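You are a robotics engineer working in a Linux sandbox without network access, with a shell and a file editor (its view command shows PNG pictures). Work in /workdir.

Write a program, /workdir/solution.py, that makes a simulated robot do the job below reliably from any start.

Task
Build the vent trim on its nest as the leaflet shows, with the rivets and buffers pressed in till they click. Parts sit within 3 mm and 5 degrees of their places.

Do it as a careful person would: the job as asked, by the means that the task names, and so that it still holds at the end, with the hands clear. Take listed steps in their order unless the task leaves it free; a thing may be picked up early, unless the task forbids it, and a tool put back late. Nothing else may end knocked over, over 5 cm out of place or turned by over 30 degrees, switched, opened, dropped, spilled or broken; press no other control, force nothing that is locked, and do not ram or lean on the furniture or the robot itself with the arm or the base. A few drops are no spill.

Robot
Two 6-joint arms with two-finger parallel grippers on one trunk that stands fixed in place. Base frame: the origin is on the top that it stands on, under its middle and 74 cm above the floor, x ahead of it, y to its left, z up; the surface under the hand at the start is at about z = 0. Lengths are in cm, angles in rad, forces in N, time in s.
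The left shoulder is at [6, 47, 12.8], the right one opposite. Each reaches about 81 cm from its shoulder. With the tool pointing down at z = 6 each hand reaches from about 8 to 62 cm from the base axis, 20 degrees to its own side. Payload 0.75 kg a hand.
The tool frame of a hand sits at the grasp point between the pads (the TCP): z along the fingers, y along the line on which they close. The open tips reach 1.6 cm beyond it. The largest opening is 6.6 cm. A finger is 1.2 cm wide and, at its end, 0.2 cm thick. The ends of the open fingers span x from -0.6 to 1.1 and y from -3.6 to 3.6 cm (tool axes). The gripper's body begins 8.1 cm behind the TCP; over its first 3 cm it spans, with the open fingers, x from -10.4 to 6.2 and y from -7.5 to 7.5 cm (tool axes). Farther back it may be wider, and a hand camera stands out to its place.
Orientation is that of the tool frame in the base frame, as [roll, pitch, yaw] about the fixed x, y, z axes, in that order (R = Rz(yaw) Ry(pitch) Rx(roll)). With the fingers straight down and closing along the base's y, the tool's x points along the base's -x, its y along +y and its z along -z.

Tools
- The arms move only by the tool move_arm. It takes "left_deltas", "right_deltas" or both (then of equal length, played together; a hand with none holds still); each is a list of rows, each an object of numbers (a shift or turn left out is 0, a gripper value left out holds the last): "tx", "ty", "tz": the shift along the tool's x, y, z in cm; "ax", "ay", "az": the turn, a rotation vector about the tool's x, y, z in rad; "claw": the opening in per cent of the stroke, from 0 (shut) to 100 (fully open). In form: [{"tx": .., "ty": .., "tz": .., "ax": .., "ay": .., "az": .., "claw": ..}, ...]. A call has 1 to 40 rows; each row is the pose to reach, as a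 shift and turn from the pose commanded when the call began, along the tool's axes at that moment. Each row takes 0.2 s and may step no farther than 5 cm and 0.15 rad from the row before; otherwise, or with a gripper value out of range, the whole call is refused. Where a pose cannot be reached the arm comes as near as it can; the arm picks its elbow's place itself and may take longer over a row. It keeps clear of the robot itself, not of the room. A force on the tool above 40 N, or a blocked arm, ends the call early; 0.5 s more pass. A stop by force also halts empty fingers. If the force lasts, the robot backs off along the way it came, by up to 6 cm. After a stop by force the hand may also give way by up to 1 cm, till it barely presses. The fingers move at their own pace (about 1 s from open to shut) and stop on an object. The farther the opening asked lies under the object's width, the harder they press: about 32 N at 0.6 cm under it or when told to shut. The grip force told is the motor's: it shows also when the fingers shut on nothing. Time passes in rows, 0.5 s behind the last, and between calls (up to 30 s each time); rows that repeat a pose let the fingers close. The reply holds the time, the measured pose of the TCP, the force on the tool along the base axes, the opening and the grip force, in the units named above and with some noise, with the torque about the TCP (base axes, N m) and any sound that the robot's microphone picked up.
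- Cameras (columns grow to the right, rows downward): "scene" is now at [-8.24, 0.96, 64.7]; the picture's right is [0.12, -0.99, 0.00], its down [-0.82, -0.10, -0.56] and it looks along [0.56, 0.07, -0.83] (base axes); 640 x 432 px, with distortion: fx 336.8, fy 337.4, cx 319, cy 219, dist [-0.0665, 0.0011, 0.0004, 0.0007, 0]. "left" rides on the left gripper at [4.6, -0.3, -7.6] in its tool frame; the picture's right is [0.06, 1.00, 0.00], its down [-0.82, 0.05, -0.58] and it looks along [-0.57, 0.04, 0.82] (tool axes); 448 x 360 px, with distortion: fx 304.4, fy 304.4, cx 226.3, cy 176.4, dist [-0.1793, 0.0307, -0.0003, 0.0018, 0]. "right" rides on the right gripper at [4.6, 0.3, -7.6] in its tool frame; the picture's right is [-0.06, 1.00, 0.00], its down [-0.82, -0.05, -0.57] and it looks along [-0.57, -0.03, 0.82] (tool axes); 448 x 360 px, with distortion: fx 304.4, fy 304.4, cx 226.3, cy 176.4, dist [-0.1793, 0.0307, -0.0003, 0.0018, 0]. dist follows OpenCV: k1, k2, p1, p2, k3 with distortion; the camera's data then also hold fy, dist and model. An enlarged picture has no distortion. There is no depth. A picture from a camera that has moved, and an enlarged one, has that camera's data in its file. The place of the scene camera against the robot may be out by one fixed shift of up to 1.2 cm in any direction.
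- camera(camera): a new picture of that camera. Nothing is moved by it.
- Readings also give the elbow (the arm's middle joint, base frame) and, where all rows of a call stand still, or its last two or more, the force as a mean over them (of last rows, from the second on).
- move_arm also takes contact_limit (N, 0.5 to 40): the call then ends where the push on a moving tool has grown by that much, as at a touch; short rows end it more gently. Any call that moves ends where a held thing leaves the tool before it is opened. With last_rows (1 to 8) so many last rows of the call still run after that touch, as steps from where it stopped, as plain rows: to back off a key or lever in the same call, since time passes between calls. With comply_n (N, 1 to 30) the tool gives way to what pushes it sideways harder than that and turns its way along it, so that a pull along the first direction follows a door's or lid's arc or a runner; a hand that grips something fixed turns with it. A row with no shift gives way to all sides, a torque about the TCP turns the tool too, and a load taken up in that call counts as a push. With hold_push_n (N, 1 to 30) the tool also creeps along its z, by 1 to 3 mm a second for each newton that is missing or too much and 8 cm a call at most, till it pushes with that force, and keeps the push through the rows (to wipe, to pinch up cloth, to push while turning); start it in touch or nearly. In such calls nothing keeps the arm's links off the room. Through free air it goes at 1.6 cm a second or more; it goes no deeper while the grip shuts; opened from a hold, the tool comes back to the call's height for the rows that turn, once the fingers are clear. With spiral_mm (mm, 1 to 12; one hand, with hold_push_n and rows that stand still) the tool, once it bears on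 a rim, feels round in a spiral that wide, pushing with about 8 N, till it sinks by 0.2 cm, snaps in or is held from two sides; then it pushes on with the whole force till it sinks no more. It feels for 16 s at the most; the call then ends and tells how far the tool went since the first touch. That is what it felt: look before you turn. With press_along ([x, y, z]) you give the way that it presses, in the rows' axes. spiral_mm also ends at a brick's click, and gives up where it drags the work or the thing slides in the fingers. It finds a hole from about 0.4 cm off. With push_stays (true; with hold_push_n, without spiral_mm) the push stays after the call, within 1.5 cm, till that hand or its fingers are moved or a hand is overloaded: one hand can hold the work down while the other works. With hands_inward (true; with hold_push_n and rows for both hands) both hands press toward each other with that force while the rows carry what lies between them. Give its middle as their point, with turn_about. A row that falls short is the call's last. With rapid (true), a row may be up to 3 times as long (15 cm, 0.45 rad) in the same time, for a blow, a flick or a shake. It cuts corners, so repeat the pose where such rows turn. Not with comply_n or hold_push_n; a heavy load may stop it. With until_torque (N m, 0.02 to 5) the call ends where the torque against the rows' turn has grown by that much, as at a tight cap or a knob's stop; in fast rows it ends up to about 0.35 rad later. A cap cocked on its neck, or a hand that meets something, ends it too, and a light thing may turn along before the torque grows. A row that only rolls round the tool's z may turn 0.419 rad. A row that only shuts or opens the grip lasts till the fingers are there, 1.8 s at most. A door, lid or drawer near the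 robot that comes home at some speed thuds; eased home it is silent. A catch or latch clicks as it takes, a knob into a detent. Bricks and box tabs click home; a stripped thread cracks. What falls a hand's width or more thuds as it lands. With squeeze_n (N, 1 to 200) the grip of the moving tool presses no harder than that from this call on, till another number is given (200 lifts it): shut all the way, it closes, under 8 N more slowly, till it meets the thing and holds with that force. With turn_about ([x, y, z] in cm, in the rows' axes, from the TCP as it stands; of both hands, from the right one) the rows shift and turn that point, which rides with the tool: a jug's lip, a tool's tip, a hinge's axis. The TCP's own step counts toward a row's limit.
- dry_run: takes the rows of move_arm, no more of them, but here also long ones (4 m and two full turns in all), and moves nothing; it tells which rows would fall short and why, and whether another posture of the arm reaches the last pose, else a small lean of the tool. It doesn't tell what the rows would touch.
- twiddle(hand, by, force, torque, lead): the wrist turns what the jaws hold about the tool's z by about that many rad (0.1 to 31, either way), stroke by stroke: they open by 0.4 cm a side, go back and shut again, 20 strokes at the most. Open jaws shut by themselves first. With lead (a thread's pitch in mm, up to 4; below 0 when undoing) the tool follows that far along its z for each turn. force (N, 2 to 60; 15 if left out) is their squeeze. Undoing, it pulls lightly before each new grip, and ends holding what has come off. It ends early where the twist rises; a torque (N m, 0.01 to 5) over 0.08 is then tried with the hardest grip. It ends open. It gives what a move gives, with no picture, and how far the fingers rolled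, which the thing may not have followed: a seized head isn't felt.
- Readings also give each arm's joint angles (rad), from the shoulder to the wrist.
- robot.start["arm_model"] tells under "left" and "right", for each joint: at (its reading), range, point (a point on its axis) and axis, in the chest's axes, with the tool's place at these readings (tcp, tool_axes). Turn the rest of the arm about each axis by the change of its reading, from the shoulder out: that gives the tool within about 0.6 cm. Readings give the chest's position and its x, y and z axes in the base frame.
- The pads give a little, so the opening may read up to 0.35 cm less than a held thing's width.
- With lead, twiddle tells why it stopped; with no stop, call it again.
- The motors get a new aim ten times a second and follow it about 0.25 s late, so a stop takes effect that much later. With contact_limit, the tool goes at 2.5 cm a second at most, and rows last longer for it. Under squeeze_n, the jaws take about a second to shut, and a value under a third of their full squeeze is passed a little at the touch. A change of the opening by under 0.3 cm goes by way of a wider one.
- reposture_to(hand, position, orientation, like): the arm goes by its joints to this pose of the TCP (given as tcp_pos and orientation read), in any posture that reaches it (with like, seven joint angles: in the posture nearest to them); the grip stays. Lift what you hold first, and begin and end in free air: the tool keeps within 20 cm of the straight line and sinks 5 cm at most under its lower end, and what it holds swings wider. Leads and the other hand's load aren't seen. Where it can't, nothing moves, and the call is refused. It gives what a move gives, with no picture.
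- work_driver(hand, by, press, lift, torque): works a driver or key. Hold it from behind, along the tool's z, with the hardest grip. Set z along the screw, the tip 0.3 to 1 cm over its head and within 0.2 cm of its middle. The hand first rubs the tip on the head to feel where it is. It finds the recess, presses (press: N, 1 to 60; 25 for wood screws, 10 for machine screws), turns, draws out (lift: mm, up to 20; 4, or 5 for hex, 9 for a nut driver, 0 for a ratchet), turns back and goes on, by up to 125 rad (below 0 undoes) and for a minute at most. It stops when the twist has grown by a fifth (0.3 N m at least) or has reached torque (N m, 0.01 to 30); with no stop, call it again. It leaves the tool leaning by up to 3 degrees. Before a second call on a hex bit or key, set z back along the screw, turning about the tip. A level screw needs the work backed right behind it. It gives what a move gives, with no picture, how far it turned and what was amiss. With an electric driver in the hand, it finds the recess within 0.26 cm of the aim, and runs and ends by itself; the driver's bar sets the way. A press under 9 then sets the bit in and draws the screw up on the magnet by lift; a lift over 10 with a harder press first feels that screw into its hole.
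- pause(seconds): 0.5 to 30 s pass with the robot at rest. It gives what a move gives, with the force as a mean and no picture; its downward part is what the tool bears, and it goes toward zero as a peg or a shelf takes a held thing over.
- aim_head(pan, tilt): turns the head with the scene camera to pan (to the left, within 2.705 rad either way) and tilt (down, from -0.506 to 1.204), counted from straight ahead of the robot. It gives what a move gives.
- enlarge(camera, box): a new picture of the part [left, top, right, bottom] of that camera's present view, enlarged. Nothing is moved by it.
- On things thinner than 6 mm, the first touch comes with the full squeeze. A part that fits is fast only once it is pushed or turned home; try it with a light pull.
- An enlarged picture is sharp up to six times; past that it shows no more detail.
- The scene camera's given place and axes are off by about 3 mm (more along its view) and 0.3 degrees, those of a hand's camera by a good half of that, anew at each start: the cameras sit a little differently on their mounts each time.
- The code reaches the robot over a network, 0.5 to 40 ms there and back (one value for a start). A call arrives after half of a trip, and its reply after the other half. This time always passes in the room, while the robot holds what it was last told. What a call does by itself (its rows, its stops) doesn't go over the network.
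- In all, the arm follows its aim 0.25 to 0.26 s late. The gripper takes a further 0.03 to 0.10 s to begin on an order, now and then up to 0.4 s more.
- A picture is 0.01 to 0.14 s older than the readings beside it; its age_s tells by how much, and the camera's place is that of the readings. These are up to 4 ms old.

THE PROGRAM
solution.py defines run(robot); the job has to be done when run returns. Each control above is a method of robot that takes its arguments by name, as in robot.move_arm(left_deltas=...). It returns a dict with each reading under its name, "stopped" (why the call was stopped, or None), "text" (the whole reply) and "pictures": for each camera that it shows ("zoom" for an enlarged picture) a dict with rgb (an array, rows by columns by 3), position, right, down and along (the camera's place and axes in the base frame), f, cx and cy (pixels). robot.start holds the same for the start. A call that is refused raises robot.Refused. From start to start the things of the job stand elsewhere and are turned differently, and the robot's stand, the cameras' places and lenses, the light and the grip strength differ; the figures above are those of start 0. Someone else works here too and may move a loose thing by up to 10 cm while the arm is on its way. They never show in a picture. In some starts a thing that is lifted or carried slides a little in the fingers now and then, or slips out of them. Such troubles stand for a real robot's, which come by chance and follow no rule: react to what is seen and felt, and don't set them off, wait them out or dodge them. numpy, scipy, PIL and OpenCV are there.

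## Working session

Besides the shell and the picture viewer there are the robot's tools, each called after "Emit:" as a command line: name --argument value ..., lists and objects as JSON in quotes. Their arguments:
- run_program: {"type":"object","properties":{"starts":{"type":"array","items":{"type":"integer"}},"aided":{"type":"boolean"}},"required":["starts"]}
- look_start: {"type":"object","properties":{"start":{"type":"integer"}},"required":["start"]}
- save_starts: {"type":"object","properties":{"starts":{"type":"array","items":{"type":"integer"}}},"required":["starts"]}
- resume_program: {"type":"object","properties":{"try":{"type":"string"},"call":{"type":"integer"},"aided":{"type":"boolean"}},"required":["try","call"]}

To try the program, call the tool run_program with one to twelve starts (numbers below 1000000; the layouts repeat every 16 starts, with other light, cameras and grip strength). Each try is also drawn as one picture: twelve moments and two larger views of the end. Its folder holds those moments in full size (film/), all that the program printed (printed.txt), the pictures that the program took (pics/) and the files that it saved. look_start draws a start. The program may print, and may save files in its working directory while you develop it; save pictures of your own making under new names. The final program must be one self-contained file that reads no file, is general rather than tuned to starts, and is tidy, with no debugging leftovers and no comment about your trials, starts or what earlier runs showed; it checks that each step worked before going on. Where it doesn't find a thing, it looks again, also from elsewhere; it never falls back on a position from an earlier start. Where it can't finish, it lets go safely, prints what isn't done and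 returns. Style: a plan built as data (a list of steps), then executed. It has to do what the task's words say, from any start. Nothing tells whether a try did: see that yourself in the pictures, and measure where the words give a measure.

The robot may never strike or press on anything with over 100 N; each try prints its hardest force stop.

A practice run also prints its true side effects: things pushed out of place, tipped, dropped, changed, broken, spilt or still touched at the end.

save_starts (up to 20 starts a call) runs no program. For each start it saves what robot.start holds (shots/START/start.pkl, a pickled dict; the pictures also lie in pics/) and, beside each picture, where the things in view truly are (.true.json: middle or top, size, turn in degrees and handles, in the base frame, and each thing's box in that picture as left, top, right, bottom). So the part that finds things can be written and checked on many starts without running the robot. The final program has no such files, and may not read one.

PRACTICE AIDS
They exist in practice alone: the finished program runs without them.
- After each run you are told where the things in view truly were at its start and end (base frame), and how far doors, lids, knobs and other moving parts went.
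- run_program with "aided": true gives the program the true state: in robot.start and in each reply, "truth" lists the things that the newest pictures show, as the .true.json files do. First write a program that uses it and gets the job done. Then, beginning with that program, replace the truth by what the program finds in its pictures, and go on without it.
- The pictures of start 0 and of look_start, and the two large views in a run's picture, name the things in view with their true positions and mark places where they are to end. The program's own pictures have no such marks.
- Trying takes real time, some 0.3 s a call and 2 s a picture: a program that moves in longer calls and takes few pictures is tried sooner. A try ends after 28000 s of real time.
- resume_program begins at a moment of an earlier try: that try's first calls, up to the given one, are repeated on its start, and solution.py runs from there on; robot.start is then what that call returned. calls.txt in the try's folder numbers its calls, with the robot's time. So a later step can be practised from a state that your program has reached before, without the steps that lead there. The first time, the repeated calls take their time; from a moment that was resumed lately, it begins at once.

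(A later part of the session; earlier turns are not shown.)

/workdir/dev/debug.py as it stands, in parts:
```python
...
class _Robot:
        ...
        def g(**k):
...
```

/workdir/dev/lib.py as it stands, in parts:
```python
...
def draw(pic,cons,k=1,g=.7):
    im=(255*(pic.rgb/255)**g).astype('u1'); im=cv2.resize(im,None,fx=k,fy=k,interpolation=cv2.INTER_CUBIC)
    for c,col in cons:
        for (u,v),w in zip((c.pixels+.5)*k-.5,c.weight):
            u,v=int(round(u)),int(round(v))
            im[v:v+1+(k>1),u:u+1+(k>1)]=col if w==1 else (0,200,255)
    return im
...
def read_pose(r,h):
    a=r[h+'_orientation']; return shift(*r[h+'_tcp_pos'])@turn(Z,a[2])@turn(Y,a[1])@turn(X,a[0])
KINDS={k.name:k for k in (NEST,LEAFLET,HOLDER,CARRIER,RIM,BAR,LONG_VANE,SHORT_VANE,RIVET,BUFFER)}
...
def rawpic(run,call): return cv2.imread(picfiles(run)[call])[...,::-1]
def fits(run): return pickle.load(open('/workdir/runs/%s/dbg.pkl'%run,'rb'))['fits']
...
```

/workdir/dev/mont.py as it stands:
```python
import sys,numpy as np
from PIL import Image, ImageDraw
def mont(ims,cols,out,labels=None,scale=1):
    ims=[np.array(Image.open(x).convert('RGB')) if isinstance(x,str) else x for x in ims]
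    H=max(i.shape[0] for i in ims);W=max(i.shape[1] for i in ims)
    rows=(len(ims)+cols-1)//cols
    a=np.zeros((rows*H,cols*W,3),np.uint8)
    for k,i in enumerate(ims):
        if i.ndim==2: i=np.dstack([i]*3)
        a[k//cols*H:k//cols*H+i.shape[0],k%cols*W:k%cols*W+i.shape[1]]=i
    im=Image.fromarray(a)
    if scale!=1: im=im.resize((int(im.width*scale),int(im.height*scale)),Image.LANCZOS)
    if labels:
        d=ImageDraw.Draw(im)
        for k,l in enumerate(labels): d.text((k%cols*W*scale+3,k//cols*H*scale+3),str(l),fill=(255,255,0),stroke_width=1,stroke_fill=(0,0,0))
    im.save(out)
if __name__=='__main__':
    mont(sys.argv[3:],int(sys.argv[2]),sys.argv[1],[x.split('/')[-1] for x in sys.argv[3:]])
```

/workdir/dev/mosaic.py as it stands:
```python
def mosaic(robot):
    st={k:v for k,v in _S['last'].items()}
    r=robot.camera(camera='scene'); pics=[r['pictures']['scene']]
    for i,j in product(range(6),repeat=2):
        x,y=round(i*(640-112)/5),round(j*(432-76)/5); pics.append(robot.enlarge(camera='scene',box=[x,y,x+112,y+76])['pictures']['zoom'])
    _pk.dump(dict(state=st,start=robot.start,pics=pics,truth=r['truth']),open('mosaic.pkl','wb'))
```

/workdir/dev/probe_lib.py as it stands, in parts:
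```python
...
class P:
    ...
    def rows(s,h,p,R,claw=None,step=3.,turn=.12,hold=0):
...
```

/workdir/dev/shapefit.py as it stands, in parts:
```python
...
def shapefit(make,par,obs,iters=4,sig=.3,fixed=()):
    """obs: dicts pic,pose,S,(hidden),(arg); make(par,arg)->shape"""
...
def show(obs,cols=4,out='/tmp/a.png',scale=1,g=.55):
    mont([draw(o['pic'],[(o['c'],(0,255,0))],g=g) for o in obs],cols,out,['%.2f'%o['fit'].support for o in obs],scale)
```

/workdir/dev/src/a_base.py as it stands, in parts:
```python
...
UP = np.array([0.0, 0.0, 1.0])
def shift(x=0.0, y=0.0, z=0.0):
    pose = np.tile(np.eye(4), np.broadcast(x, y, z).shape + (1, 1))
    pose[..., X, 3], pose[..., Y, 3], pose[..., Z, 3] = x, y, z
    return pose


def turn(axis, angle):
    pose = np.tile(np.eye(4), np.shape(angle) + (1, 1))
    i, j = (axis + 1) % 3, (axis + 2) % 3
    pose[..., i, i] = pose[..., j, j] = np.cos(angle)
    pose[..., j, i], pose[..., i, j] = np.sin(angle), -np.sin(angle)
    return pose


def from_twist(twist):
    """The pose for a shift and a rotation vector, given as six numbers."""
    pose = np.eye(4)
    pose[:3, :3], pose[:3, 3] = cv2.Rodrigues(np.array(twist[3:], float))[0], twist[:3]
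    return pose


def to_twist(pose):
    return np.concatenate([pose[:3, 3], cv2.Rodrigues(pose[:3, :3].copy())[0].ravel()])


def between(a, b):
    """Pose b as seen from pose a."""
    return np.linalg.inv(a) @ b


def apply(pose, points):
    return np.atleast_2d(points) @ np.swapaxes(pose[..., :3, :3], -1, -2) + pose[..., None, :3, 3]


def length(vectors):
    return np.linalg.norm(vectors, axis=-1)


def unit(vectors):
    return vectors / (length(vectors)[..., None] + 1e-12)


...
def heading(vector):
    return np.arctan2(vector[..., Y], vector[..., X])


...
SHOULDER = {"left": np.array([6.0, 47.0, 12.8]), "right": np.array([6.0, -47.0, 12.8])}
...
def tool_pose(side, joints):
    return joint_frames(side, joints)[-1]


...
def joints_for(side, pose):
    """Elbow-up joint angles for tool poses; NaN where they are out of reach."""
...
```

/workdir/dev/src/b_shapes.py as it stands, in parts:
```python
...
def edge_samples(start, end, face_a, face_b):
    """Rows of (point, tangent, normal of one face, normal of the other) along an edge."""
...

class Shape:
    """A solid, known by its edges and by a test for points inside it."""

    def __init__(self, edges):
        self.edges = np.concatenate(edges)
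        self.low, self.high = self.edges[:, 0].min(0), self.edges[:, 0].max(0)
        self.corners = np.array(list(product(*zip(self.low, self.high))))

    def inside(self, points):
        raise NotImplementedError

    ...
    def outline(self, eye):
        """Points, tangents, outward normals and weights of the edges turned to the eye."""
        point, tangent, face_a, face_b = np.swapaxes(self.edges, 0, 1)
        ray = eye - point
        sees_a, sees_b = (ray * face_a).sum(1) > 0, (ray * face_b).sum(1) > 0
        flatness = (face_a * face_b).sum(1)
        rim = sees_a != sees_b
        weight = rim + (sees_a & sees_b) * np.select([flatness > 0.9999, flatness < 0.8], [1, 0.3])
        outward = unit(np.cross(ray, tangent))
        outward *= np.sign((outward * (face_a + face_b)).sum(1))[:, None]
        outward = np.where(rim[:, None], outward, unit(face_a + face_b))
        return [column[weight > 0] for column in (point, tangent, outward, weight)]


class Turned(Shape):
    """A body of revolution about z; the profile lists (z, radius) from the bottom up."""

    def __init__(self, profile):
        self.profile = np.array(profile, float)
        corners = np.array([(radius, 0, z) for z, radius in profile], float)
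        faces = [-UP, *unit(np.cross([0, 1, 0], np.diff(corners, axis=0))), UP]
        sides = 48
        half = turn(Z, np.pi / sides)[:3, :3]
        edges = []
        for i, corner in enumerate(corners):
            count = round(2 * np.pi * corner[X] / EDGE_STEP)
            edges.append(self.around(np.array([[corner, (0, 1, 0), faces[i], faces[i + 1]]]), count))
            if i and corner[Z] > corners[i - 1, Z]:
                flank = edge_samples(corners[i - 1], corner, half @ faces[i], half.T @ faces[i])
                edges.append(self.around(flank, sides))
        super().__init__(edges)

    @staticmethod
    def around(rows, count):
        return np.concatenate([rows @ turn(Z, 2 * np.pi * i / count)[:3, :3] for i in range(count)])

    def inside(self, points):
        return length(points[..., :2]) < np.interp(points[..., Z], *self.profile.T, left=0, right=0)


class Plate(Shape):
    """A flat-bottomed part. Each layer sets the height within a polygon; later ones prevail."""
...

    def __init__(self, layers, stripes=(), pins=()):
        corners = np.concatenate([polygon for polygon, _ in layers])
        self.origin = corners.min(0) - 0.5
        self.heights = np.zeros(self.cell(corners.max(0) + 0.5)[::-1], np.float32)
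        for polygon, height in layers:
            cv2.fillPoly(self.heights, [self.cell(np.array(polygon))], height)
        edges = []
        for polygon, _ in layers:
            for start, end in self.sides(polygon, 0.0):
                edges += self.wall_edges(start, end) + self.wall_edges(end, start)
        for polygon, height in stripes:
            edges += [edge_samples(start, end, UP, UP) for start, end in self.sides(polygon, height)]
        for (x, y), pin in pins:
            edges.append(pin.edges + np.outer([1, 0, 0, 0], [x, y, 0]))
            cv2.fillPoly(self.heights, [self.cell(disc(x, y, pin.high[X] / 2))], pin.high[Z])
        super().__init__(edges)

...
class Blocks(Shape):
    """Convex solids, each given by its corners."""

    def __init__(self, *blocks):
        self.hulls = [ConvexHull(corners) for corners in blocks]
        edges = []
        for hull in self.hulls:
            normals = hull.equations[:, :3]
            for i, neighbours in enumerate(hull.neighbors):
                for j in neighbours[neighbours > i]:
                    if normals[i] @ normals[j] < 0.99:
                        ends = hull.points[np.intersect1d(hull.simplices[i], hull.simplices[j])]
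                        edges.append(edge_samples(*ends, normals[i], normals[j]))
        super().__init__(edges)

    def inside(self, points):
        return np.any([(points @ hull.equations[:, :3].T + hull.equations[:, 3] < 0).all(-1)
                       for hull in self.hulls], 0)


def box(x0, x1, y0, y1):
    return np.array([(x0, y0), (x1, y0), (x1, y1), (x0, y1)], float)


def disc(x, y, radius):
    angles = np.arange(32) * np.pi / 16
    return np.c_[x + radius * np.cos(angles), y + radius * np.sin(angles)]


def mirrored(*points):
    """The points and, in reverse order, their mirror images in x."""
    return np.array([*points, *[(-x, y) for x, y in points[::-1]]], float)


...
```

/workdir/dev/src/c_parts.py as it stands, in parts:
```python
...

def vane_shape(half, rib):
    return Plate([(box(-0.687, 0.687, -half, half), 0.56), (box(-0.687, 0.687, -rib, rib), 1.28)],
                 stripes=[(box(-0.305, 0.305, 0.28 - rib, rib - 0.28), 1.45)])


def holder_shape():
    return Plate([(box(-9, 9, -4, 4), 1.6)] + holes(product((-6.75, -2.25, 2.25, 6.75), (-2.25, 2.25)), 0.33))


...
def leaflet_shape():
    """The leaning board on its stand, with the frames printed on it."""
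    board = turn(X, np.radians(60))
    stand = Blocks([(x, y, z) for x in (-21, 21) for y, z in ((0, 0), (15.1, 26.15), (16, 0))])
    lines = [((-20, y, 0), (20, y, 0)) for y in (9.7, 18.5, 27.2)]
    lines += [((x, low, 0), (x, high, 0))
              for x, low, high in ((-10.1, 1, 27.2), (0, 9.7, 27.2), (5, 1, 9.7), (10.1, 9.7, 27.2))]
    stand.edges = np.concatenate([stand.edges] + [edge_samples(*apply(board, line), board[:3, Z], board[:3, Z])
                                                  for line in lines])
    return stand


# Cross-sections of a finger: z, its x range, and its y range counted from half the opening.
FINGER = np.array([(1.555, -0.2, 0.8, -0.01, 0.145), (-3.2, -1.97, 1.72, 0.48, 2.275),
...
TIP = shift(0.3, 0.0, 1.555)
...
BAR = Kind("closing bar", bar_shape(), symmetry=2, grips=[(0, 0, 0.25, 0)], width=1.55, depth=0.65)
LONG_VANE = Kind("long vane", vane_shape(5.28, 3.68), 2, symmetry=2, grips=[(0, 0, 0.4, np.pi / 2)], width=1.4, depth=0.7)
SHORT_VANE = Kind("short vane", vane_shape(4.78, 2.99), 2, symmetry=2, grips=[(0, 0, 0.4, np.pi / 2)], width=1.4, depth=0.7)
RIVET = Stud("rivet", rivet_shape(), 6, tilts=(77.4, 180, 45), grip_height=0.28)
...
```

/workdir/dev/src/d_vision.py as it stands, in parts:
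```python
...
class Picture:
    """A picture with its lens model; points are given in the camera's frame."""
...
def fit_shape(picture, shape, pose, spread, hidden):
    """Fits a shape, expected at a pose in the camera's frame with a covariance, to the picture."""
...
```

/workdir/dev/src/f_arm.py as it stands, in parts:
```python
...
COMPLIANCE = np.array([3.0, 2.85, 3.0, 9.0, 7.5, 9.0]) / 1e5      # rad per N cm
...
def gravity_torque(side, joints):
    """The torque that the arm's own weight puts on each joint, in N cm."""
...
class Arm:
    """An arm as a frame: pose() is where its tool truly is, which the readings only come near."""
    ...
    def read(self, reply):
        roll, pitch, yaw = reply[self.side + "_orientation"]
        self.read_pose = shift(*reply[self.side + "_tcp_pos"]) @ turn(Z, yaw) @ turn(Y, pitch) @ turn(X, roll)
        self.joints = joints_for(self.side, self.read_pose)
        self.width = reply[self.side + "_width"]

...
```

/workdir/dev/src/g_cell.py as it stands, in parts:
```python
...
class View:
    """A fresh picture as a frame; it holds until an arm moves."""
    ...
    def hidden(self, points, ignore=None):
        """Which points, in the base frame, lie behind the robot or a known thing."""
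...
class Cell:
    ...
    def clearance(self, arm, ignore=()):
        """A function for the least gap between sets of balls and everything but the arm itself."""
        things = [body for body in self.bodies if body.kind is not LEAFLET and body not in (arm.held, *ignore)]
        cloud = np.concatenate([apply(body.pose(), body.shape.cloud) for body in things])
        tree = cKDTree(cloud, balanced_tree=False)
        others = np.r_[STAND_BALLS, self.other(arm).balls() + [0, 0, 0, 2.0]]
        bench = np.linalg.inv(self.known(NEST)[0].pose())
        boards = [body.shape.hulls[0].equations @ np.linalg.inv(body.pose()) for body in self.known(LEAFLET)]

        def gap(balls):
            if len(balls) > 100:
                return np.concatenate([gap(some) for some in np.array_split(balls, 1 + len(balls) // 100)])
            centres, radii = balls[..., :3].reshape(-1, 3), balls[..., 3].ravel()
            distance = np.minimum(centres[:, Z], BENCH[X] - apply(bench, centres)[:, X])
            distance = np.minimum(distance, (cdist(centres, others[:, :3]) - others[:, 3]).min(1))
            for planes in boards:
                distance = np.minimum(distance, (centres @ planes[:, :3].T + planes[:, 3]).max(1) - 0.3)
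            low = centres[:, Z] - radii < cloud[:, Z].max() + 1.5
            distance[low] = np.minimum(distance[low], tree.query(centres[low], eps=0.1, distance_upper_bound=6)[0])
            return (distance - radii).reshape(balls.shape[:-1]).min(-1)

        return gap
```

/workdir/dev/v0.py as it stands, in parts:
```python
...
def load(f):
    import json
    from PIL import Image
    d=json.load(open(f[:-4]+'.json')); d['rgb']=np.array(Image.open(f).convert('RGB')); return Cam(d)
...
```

View /tmp/a.png

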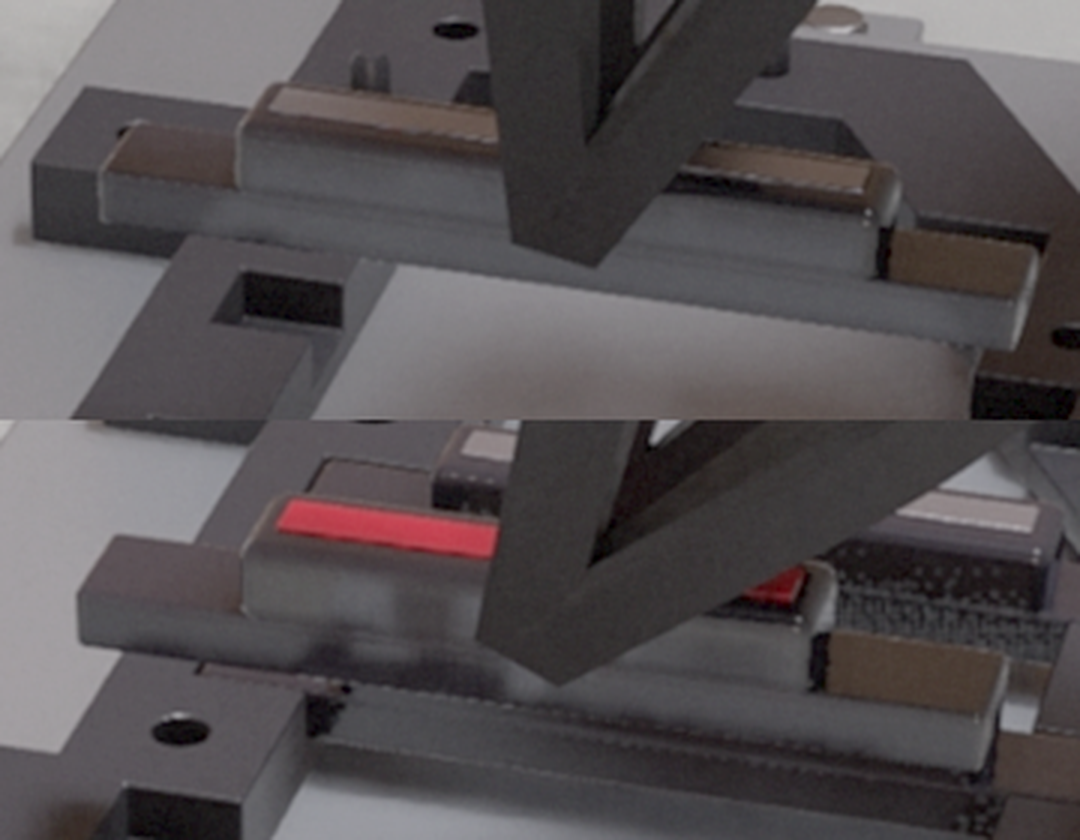

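```bash
cd /workdir/dev; export OMP_NUM_THREADS=1 OPENBLAS_NUM_THREADS=1; cat >> lib.py <<'E'
class _NS: pass
def fake_hidden(f):
    cell=_NS(); cell.bodies=[]; cell.arms={}
    for n,P in f['others']:
        b=_NS(); b.shape=KINDS[n].shape; b.kind=KINDS[n]; b.pose=lambda P=P:P; cell.bodies.append(b)
    for h,(P,w) in f['arms'].items():
        a=Arm.__new__(Arm); a.side=h; a.pose=lambda P=P:P; a.width=w; a.joints=np.nan_to_num(joints_for(h,P)); cell.arms[h]=a
    v=View.__new__(View); v.cell=cell; v.arm=cell.arms.get(f['cam']); v.pose=lambda:f['C']
    return lambda p:v.hidden(apply(f['C'],p))
def observations(runs,names,sig=(.1,.1,.1,.02,.02,.02)):
    O=[]
    for r in runs:
        for f in fits(r):
            if f['kind'] in names:
                O.append(dict(pic=Picture(dict(f['data'],rgb=rawpic(r,f['call']))),pose=between(f['C'],f['W']),S=np.diag(np.square(sig)),hidden=fake_hidden(f),arg=f['kind'],f=f,run=r))
    return O
E
python3 - <<'E'
p='src/b_shapes.py'; s=open(p).read()
s=s.replace('flatness < 0.8','flatness < 0.6')
s=s.replace("def __init__(self, layers, stripes=(), pins=()):","def __init__(self, layers, pins=()):")
s=s.replace('''        for polygon, height in stripes:
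            edges += [edge_samples(start, end, UP, UP) for start, end in self.sides(polygon, height)]
''','')
s=s.replace('''    @staticmethod
    def sides(polygon, height):
        corners = np.c_[np.array(polygon), np.full(len(polygon), height)]
        return zip(corners, np.roll(corners, -1, 0))

''','').replace("self.sides(polygon, 0.0)","sides_of(polygon, 0.0)")
s=s.replace('''class Shape:''','''def sides_of(polygon, height):
    corners = np.c_[np.array(polygon), np.full(len(polygon), height)]
    return zip(corners, np.roll(corners, -1, 0))


class Shape:''')
s=s.replace('''    """Convex solids, each given by its corners."""

    def __init__(self, *blocks):
        self.hulls = [ConvexHull(corners) for corners in blocks]
        edges = []
        for hull in self.hulls:
''','''    """Convex solids, each given by its corners, with lines (start, end, normal) drawn on them."""

    def __init__(self, *blocks, lines=()):
        hulls = [ConvexHull(corners) for corners in blocks]
        self.planes = [np.unique(hull.equations.round(5), axis=0) for hull in hulls]
        edges = [edge_samples(start, end, normal, normal) for start, end, normal in lines]
        for hull in hulls:
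''')
s=s.replace('''        return np.any([(points @ hull.equations[:, :3].T + hull.equations[:, 3] < 0).all(-1)
                       for hull in self.hulls], 0)''','''        return np.any([(points @ planes[:, :3].T + planes[:, 3] < 0).all(-1) for planes in self.planes], 0)''')
s=s.replace('''def disc(''','''def rounded_block(half_x, half_y, low, high, radius):
    core = np.array([half_x, half_y, (high - low) / 2]) - radius
    corner = core + radius * unit(np.array(list(product((0, 1), repeat=3))[1:]))
    return np.concatenate([corner * signs for signs in product((-1, 1), repeat=3)]) + UP * (low + high) / 2


def disc(''')
open(p,'w').write(s)
p='src/c_parts.py'; s=open(p).read()
a=s.index('def vane_shape'); b=s.index('def holder_shape')
s=s[:a]+'''def vane_shape(half, rib):
    stripe = sides_of(box(-0.3, 0.3, 0.3 - rib, rib - 0.3), 1.45)
    return Blocks(rounded_block(0.7, half, 0, 0.6, 0.08), rounded_block(0.7, rib, 0.2, 1.4, 0.25),
                  lines=[(start, end, UP) for start, end in stripe])


'''+s[b:]
a=s.index('    stand = Blocks('); b=s.index('# Cross-sections')
s=s[:a]+'''    lines = [((-20, y, 0), (20, y, 0)) for y in (9.7, 18.5, 27.2)]
    lines += [((x, low, 0), (x, high, 0))
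              for x, low, high in ((-10.1, 1, 27.2), (0, 9.7, 27.2), (5, 1, 9.7), (10.1, 9.7, 27.2))]
    return Blocks([(x, y, z) for x in (-21, 21) for y, z in ((0, 0), (15.1, 26.15), (16, 0))],
                  lines=[(*apply(board, line), board[:3, Z]) for line in lines])


'''+s[b:]
s=s.replace("vane_shape(5.28, 3.68)","vane_shape(5.3, 3.7)").replace("vane_shape(4.78, 2.99)","vane_shape(4.8, 3.0)")
open(p,'w').write(s)
p='src/g_cell.py'; s=open(p).read(); s=s.replace("body.shape.hulls[0].equations","body.shape.planes[0]"); open(p,'w').write(s)
E
cat > t10.py <<'E'
from shapefit import *
O=observations(['015_start36','015_start37'],['long vane','short vane'],(.1,.1,.1,.02,.06,.02)); print(len(O))
O=[o for i,o in enumerate(O) if i%2==0]
def make(p,a):
    h,r=(p['hl'],p['rl']) if a=='long vane' else (p['hl']-.5,p['rs'])
    return Blocks(rounded_block(p['w'],h,0,p['h0'],p['r0']),rounded_block(p['w1'],r,.2,p['h1'],p['r1']),lines=[(s,e,UP) for s,e in sides_of(box(-p['sw'],p['sw'],p['se']-r,r-p['se']),p['sh'])])
P=shapefit(make,dict(hl=5.3,rl=3.7,rs=3.0,w=.7,w1=.7,h0=.6,r0=.08,h1=1.4,r1=.25,sw=.3,se=.3,sh=1.45),O,iters=4,sig=.05,fixed=['hl'])
show(O[3::5][:12],4,scale=.8)
E
time python3 t10.py; sed -n 1,80p ../runs/015_start36/out.txt | grep -E "see (l|r)|MISS" | awk '{ if ($9>9 || /LOOSE|MISS/) print }' | sed 's/  */ /g; s/\[ /[/g' | cut -c1-130 | head -20
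```

```text
96
support 0.734 min 0.55 rms 0.90
support 0.738 min 0.57 rms 0.87
support 0.740 min 0.58 rms 0.62
support 0.741 min 0.59 rms 0.62
rl=3.711(5), rs=3.016(5), w=0.696(2), w1=0.676(3), h0=0.574(8), r0=0.058(3), h1=1.417(6), r1=0.261(4), sw=0.311(2), se=0.304(6), sh=1.479(4)
[27 40/55] see l carrier2 sup 0.80 seen 142 chi 1.0 d [-0.12 -1.41 0.42] [17.04 28.18 0. ] tilt 0.0 yaw 161.5 | err [0.04 -0.02 0.
[29 46/59] see l rim3 sup 0.79 seen 69 chi 7.6 d [-0.49 -0.2 -0.46] [43.49 44.67 -0. ] tilt 0.0 yaw 108.2 | err [-0.01 -0.03 -0.07
[29 46/59] see l carrier2 sup 0.80 seen 28 chi 0.9 d [-0.04 0.06 0.01] [17.04 28.18 0. ] tilt 0.0 yaw 161.5 | err [0.04 -0.02 0. ]
[31 51/62] see l carrier2 sup 0.77 seen 58 chi 2.6 d [-0.06 -0.04 0. ] [17.03 28.18 0. ] tilt 0.0 yaw 161.5 | err [0.04 -0.02 0. ]
[31 51/63] see l nest0 sup 0.78 seen 46 chi 8.9 LOOSE d [-0.11 -0.2 -0.24] [36.79 0.73 -0.01] tilt 0.0 yaw -90.0 
[33 58/66] see l carrier2 sup 0.76 seen 158 chi 3.1 LOOSE d [-0.52 -0.14 -0.02] [16.59 28.07 0. ] tilt 0.0 yaw 161.5 | err [-0.41 
[33 58/67] see l nest0 sup 0.71 seen 38 chi 4.7 LOOSE d [0.13 0.25 -0.12] [36.94 0.94 -0.01] tilt 0.0 yaw -88.2 
[35 63/70] see l nest0 sup 0.68 seen 63 chi 4.2 LOOSE d [-0.47 0.26 -0.01] [36.48 1.22 -0.02] tilt 0.0 yaw -89.9 
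[37 66/73] see l nest0 sup 0.82 seen 89 chi 2.9 LOOSE d [0.38 -0.55 0.01] [36.85 0.67 -0.02] tilt 0.0 yaw -89.9 
[37 66/74] see l carrier2 sup 0.75 seen 38 chi 0.6 LOOSE d [0.2 0.2 0.01] [16.87 28.27 0.01] tilt 0.0 yaw 161.4 | err [-0.13 0.07 
[39 72/77] see l rim3 sup 0.60 seen 84 chi 18.5 LOOSE d [-0.35 -0.16 0.17] [43.2 44.6 0.02] tilt 0.0 yaw 108.2 | err [-0.3 -0.1 -0
[42 81/82] see r nest0 sup 0.76 seen 42 chi 3.0 d [-0.36 1.27 0.58] [36.87 0.63 -0.03] tilt 0.1 yaw -89.9 
[42 81/83] see r rivet holder17 sup 0.97 seen 26 chi 2.6 LOOSE d [0.32 -0.5 -0.05] [42.31 -29.52 -0. ] tilt 0.0 yaw -89.0 | err [0
[44 85/86] see r rivet holder17 sup 0.73 seen 59 chi 11.4 d [-0.84 0.23 -0.21] [42.21 -29.41 -0.01] tilt 0.0 yaw -89.5 | err [0.21
[46 89/90] see r nest0 sup 0.70 seen 112 chi 8.4 d [-0.12 -0.06 -0.24] [36.86 0.65 -0.02] tilt 0.1 yaw -90.0 
[48 93/93] see r carrier2 sup 0.79 seen 47 chi 3.8 LOOSE d [0.26 -0.47 -0.19] [17.12 27.82 0. ] tilt 0.0 yaw 161.4 | err [0.12 -0.
[48 93/93] see r nest0 sup 0.84 seen 44 chi 1.9 d [0.03 -0. -0.06] [36.85 0.65 -0.02] tilt 0.1 yaw -90.0 
[50 99/97] see r rivet holder17 sup 0.66 seen 62 chi 7.7 d [0.09 0.04 -0.07] [42.19 -29.39 -0. ] tilt 0.0 yaw -89.7 | err [0.19 -0
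[52 104/100] see r rivet holder17 sup 0.83 seen 56 chi 0.9 d [-0.01 -0.03 0.01] [42.18 -29.4 -0. ] tilt 0.1 yaw -89.7 | err [0.18 
[52 104/100] see r nest0 sup 0.68 seen 29 chi 0.9 d [-0.03 -0.01 0. ] [36.86 0.65 -0.02] tilt 0.1 yaw -90.0 
real	0m44.113s
user	0m42.347s
sys	0m2.292s
```

View /tmp/a.png

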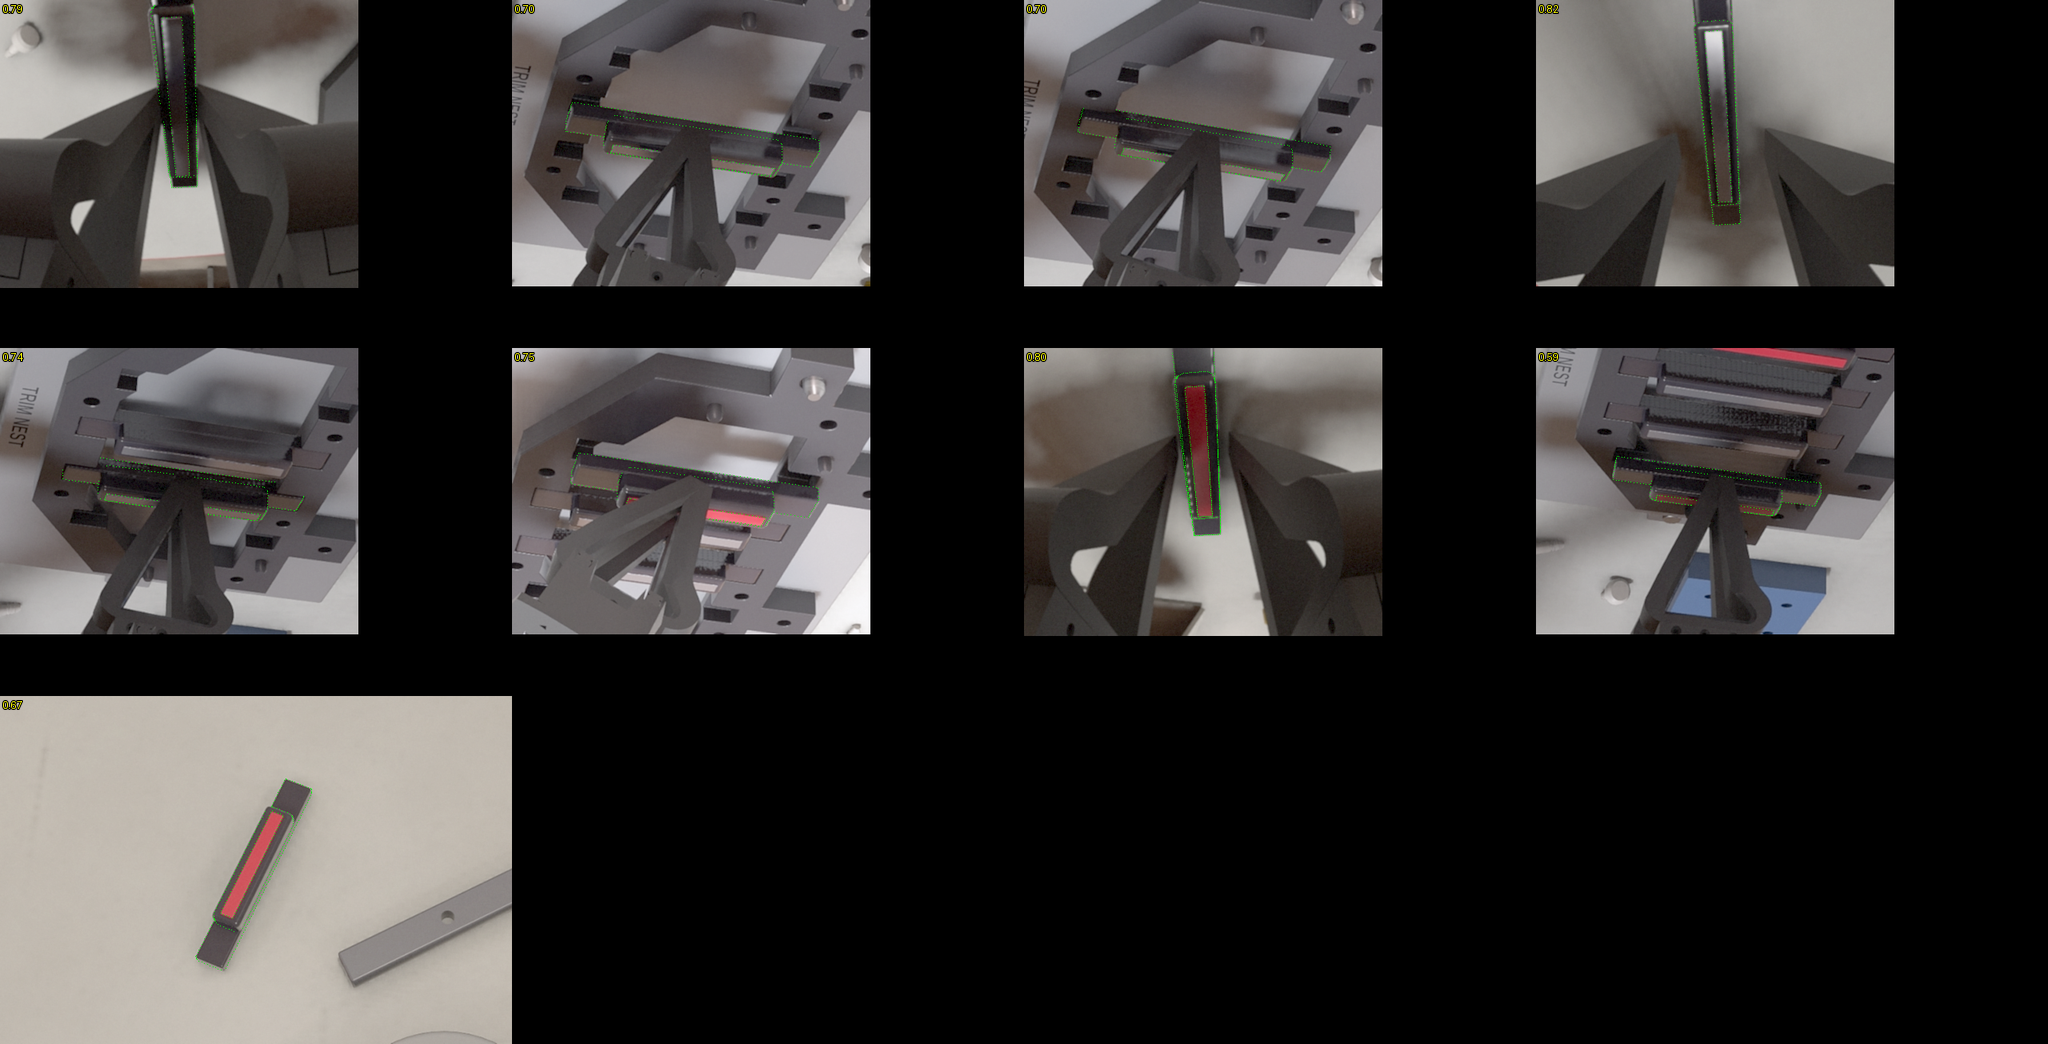

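```bash
cd /workdir/dev; export OMP_NUM_THREADS=1 OPENBLAS_NUM_THREADS=1; python3 - <<'E'
p='src/b_shapes.py'; s=open(p).read()
s=s.replace('''                        edges.append(edge_samples(*ends, normals[i], normals[j]))
        super().__init__(edges)''','''                        rows = edge_samples(*ends, normals[i], normals[j])
                        edges.append(rows[~self.inside(rows[:, 0] + 0.003 * (normals[i] + normals[j]))])
        super().__init__(edges)''')
open(p,'w').write(s)
p='src/c_parts.py'; s=open(p).read()
s=s.replace("box(-0.3, 0.3, 0.3 - rib, rib - 0.3), 1.45)","box(-0.31, 0.31, 0.3 - rib, rib - 0.3), 1.48)").replace("rounded_block(0.7, half, 0, 0.6, 0.08), rounded_block(0.7, rib, 0.2, 1.4, 0.25)","rounded_block(0.7, half, 0, 0.58, 0.06), rounded_block(0.68, rib, 0.2, 1.42, 0.26)").replace("(5.3, 3.7)","(5.3, 3.71)").replace("(4.8, 3.0)","(4.8, 3.01)")
open(p,'w').write(s)
E
cat > cal4.py <<'E'
from lib import *
def collect(run):
    out=[]; F=fits(run); moved={}
    O=observations([run],['nest','carrier','rim','rivet holder'],(.15,.15,.15,.01,.01,.01)); first={}
    last={o['arg']:o['f']['W'] for o in O}
    for o in O:
        f=o['f']; k=f['kind']; first.setdefault(k,f['W']); W=f['W']
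        if any(abs(w-KINDS[k].width)<.3 and length((P@TIP-W)[:3,3])<7 for P,w in f['arms'].values()) and k in('carrier','rim'): continue
        key=k if length((W-first[k])[:3,3])<1 else k+'2'
        fit=fit_shape(o['pic'],KINDS[k].shape,o['pose'],o['S'],o['hidden'])
        out.append(dict(call=f['call'],cam=f['cam'],key=key,W=W,read=o['pic'].read_pose,T=o['pose']@from_twist(fit.twist),H=fit.information,sup=fit.support,seen=fit.seen,width=f['arms'][f['cam']][1] if f['cam']!='scene' else 0))
    pickle.dump(out,open('/workdir/runs/%s/meas.pkl'%run,'wb'))
for r in sys.argv[1:]: collect(r)
E
python3 cal4.py 015_start36 & python3 cal4.py 015_start37; wait
cat > cal5.py <<'E'
from lib import *
from scipy.optimize import least_squares
def solve(run,terms,verbose=False,upto=1e9):
    M=[m for m in pickle.load(open('/workdir/runs/%s/meas.pkl'%run,'rb')) if m['call']<upto]; st=pickle.load(open('/workdir/runs/%s/mosaic.pkl'%run,'rb'))['start']
    moves=pickle.load(open('/workdir/runs/%s/dbg.pkl'%run,'rb'))['moves']
    seat={h:between(read_pose(st,h),Picture(st['pictures'][h]).read_pose) for h in SHOULDER}
    K=[]
    for m in M:
        if sum(k['cam']==m['cam'] and k['key']==m['key'] and np.abs(k['read']-m['read']).max()<1.0 for k in K)<1: K.append(m)
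    M=K; W={m['key']:m['W'] for m in M}
    for k in W: W[k]=shift(*W[k][:2,3],1.2*(k=='carrier2'))@turn(Z,heading(W[k][:,0]))
    sig={'scene':[.7]*3+[.005]*3}
    for k in W: sig[k]=[1,1,.03,.001,.001,.05]
    base=dict(z=[.025,.012,.012,.06,.06,.06],b=[.7,.7,.4],m=[.2]*3+[.004]*3)
    for h in SHOULDER:
        for k,v in {**base,**terms}.items(): sig[h+k]=v
    idx={};n=0
    for k,v in sig.items(): idx[k]=slice(n,n+len(v)); n+=len(v)
    S=np.concatenate(list(sig.values()))
    for m in M:
        w,V=np.linalg.eigh(np.linalg.inv(np.linalg.inv(m['H']+1e-6*np.eye(6))+np.diag([.01]*3+[.0005]*3)**2)); m['L']=(V*np.sqrt(w.clip(0))).T
        if m['cam']!='scene':
            h=m['cam']; m['q']=joints_for(h,m['read']@np.linalg.inv(seat[h])); m['g']=gravity_torque(h,m['q'])
            mv=[v for v in moves if v['side']==h and v['call']<m['call']][-1]; m['dir']=np.sign(mv['q']-mv['q0'])
    def errs(x):
        p=x*S; g=lambda k:p[idx[k]] if k in idx else 0; E=[]
        for m in M:
            h=m['cam']
            if h=='scene': C=m['read']@from_twist(g('scene'))
            else:
                q=m['q']+g(h+'z')+g(h+'g')*COMPLIANCE*m['g']+g(h+'k')*np.tanh(m['g']/3)+g(h+'d')*m['dir']+g(h+'s')*(m['q']-[0,0,1.5,0,1.2,0])+g(h+'sin')*np.sin(m['q'])+g(h+'cos')*np.cos(m['q'])
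                C=shift(*(g(h+'b')+SHOULDER[h]))@from_twist(np.r_[0,0,0,np.zeros(3)+g(h+'r')])@shift(*-SHOULDER[h])@tool_pose(h,q)@from_twist(np.zeros(6)+g(h+'t'))@seat[h]@from_twist(g(h+'m'))
            E.append(to_twist(between(m['T'],between(C,W[m['key']]@from_twist(g(m['key']))))))
        return E
    f=lambda x:np.concatenate([x]+[m['L']@e for m,e in zip(M,errs(x))])
    r=least_squares(f,np.zeros(n),method='lm',max_nfev=8*n); chi=(r.fun[n:].reshape(-1,6)**2).sum(1)
    print(run,list(terms),'n',len(M),'chi mean %.1f med %.1f prior %.1f'%(chi.mean(),np.median(chi),r.x@r.x))
    if verbose:
        for k in sig:
            if k.startswith(('left','right')): print('  ',k,(r.x*S)[idx[k]])
        print('  ',[(m['call'],m['cam'][0],m['key'],round(c)) for m,c in zip(M,chi) if c>12])
if __name__=='__main__':
  for run in sys.argv[1:]:
    solve(run,{},True)
    for t in (dict(g=[.5]*6),dict(k=[.005]*6),dict(d=[.005]*6),dict(s=[.01]*6),dict(r=[.01]*3),dict(t=[.3]*3+[.03]*3)): solve(run,t)
E
python3 cal5.py 015_start36 > /tmp/c1.txt & python3 cal5.py 015_start37; wait; cat /tmp/c1.txt
```

```text
015_start37 [] n 35 chi mean 13.4 med 6.8 prior 20.1
   leftz [-0.009  0.003  0.003  0.029 -0.007 -0.   ]
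   leftb [-0.076 -0.136  0.041]
   leftm [-0.053  0.081  0.024  0.002  0.001  0.001]
   rightz [ 0.013 -0.001  0.004 -0.046 -0.008  0.026]
   rightb [-0.166  0.295  0.002]
   rightm [ 0.079  0.175 -0.268  0.002  0.001  0.   ]
   [(2, 's', 'nest', 22), (33, 'l', 'rivet holder', 15), (39, 'l', 'nest', 30), (42, 'r', 'nest', 74), (44, 'r', 'rivet holder', 12), (46, 'r', 'nest', 13), (48, 'r', 'nest', 29), (52, 'r', 'rivet holder', 12), (54, 'r', 'nest', 32), (95, 'l', 'carrier', 14), (103, 'l', 'nest', 25), (106, 'r', 'nest', 52), (111, 'l', 'nest', 21), (116, 'l', 'nest', 29)]
015_start37 ['g'] n 35 chi mean 12.2 med 4.9 prior 27.2
015_start37 ['k'] n 35 chi mean 12.0 med 5.9 prior 20.6
015_start37 ['d'] n 35 chi mean 11.8 med 4.8 prior 20.0
015_start37 ['s'] n 35 chi mean 11.7 med 5.9 prior 18.4
015_start37 ['r'] n 35 chi mean 12.0 med 5.3 prior 18.6
015_start37 ['t'] n 35 chi mean 13.4 med 6.8 prior 17.5
015_start36 [] n 51 chi mean 23.0 med 10.0 prior 53.0
   leftz [ 0.009 -0.     0.005 -0.035  0.018  0.034]
   leftb [ 0.418  0.049 -0.035]
   leftm [ 0.068  0.019 -0.359 -0.004  0.002  0.002]
   rightz [ 0.013  0.    -0.008 -0.042  0.028 -0.02 ]
   rightb [ 0.171  0.053 -0.259]
   rightm [-0.029  0.093  0.154  0.     0.005  0.003]
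   [(2, 's', 'nest', 15), (27, 'l', 'carrier', 21), (31, 'l', 'carrier', 17), (31, 'l', 'nest', 126), (33, 'l', 'nest', 109), (35, 'l', 'nest', 99), (37, 'l', 'nest', 164), (37, 'l', 'carrier', 23), (42, 'r', 'nest', 80), (44, 'r', 'rivet holder', 15), (54, 'r', 'nest', 28), (106, 'r', 'nest', 36), (108, 'l', 'nest', 21), (125, 'l', 'nest', 24), (132, 'l', 'nest', 17), (132, 'l', 'carrier2', 59), (133, 's', 'carrier2', 16), (134, 'r', 'carrier2', 16), (161, 'r', 'carrier2', 13), (163, 'l', 'carrier2', 16), (168, 'r', 'carrier2', 30), (242, 'r', 'carrier2', 45)]
015_start36 ['g'] n 51 chi mean 21.3 med 9.5 prior 58.3
015_start36 ['k'] n 51 chi mean 21.5 med 10.0 prior 40.6
015_start36 ['d'] n 51 chi mean 20.5 med 9.4 prior 54.3
015_start36 ['s'] n 51 chi mean 20.6 med 10.2 prior 43.2
015_start36 ['r'] n 51 chi mean 21.4 med 9.8 prior 40.3
015_start36 ['t'] n 51 chi mean 23.0 med 10.1 prior 46.5
```

```bash
cd /workdir/runs/015_start36/ov; python3 /workdir/dev/mont.py /tmp/a.png 3 0031_left_nest.jpg 0033_left_nest.jpg 0035_left_nest.jpg 0037_left_nest.jpg 0042_right_nest.jpg 0106_right_nest.jpg
```

```text
(no output)
```

View /tmp/a.png

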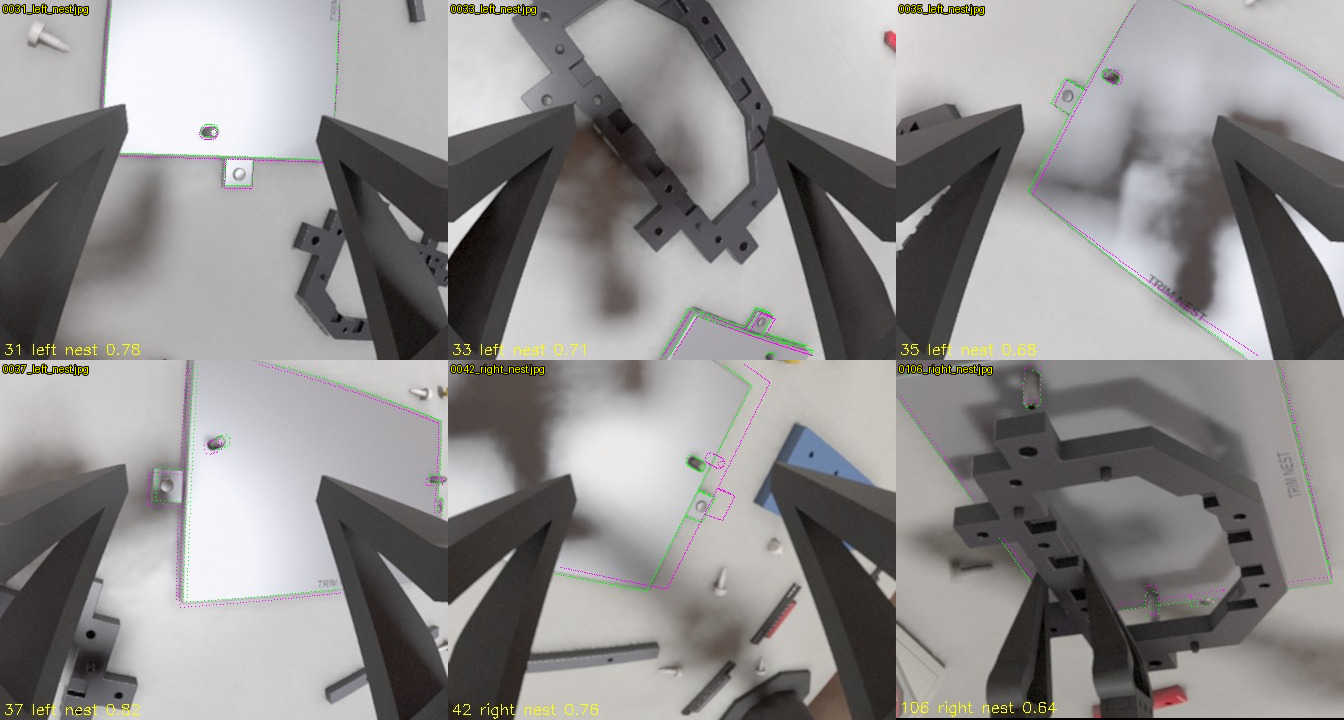

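```bash
cd /workdir/dev; export OMP_NUM_THREADS=1 OPENBLAS_NUM_THREADS=1; cat > t11.py <<'E'
from shapefit import *
run=sys.argv[1]
O=observations([run],['nest'],(.25,.25,.25,.005,.005,.01)); K=[]
for o in O:
    if o['f']['fit'][3]>25 and not any(np.abs(k['pic'].read_pose-o['pic'].read_pose).max()<1 for k in K if k['f']['call']>10): K.append(o)
def make(p,a):
    pin=Turned([(p['h'],.4),(p['ph']-.3,.4),(p['ph'],.22)])
    return Plate([(box(-p['ex'],p['ex'],p['e0'],p['e1']),p['eh']),(box(-p['x'],p['x'],-p['y'],p['y']),p['h'])],pins=[(c,pin) for c in mirrored((12.7,p['py']))])
P=shapefit(make,dict(x=14.47,y=9.24,h=1.15,ex=16.76,e0=-1.99,e1=.33,eh=.54,py=2.27,ph=2.95),K,iters=3,sig=.3)
P=shapefit(make,P,K,iters=4,sig=.3)
print([(o['f']['call'],round(o['fit'].support,2)) for o in K])
if run.endswith('36'): mont([draw(o['pic'],[(o['c'],(0,255,0))],k=2,g=1.3) for o in K if o['f']['call'] in (31,33,35,37)],2,'/tmp/a.png')
E
python3 t11.py 015_start36 > /tmp/c1.txt & python3 t11.py 015_start37 | grep -v "^support"; wait; grep -v "^support" /tmp/c1.txt
```

```text
x=14.425(14), y=9.187(17), h=1.261(23), ex=16.689(24), e0=-1.935(19), e1=0.387(21), eh=0.547(32), py=2.231(16), ph=3.034(40)
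x=14.437(14), y=9.183(17), h=1.273(23), ex=16.686(24), e0=-1.931(19), e1=0.403(22), eh=0.550(33), py=2.220(16), ph=3.032(39)
[(2, np.float64(0.8)), (7, np.float64(0.91)), (33, np.float64(0.76)), (39, np.float64(0.87)), (42, np.float64(0.73)), (46, np.float64(0.75)), (48, np.float64(0.92)), (54, np.float64(0.88)), (105, np.float64(0.77)), (106, np.float64(0.83)), (123, np.float64(0.87))]
x=14.440(13), y=9.211(15), h=1.222(19), ex=16.687(20), e0=-1.948(17), e1=0.369(19), eh=0.522(28), py=2.272(14), ph=2.968(32)
x=14.429(13), y=9.193(15), h=1.226(19), ex=16.673(20), e0=-1.945(17), e1=0.391(19), eh=0.524(28), py=2.273(14), ph=2.956(32)
[(2, np.float64(0.84)), (7, np.float64(0.93)), (31, np.float64(0.88)), (33, np.float64(0.77)), (35, np.float64(0.7)), (37, np.float64(0.83)), (42, np.float64(0.76)), (46, np.float64(0.73)), (48, np.float64(0.88)), (52, np.float64(0.73)), (54, np.float64(0.85)), (105, np.float64(0.87)), (106, np.float64(0.75))]
```

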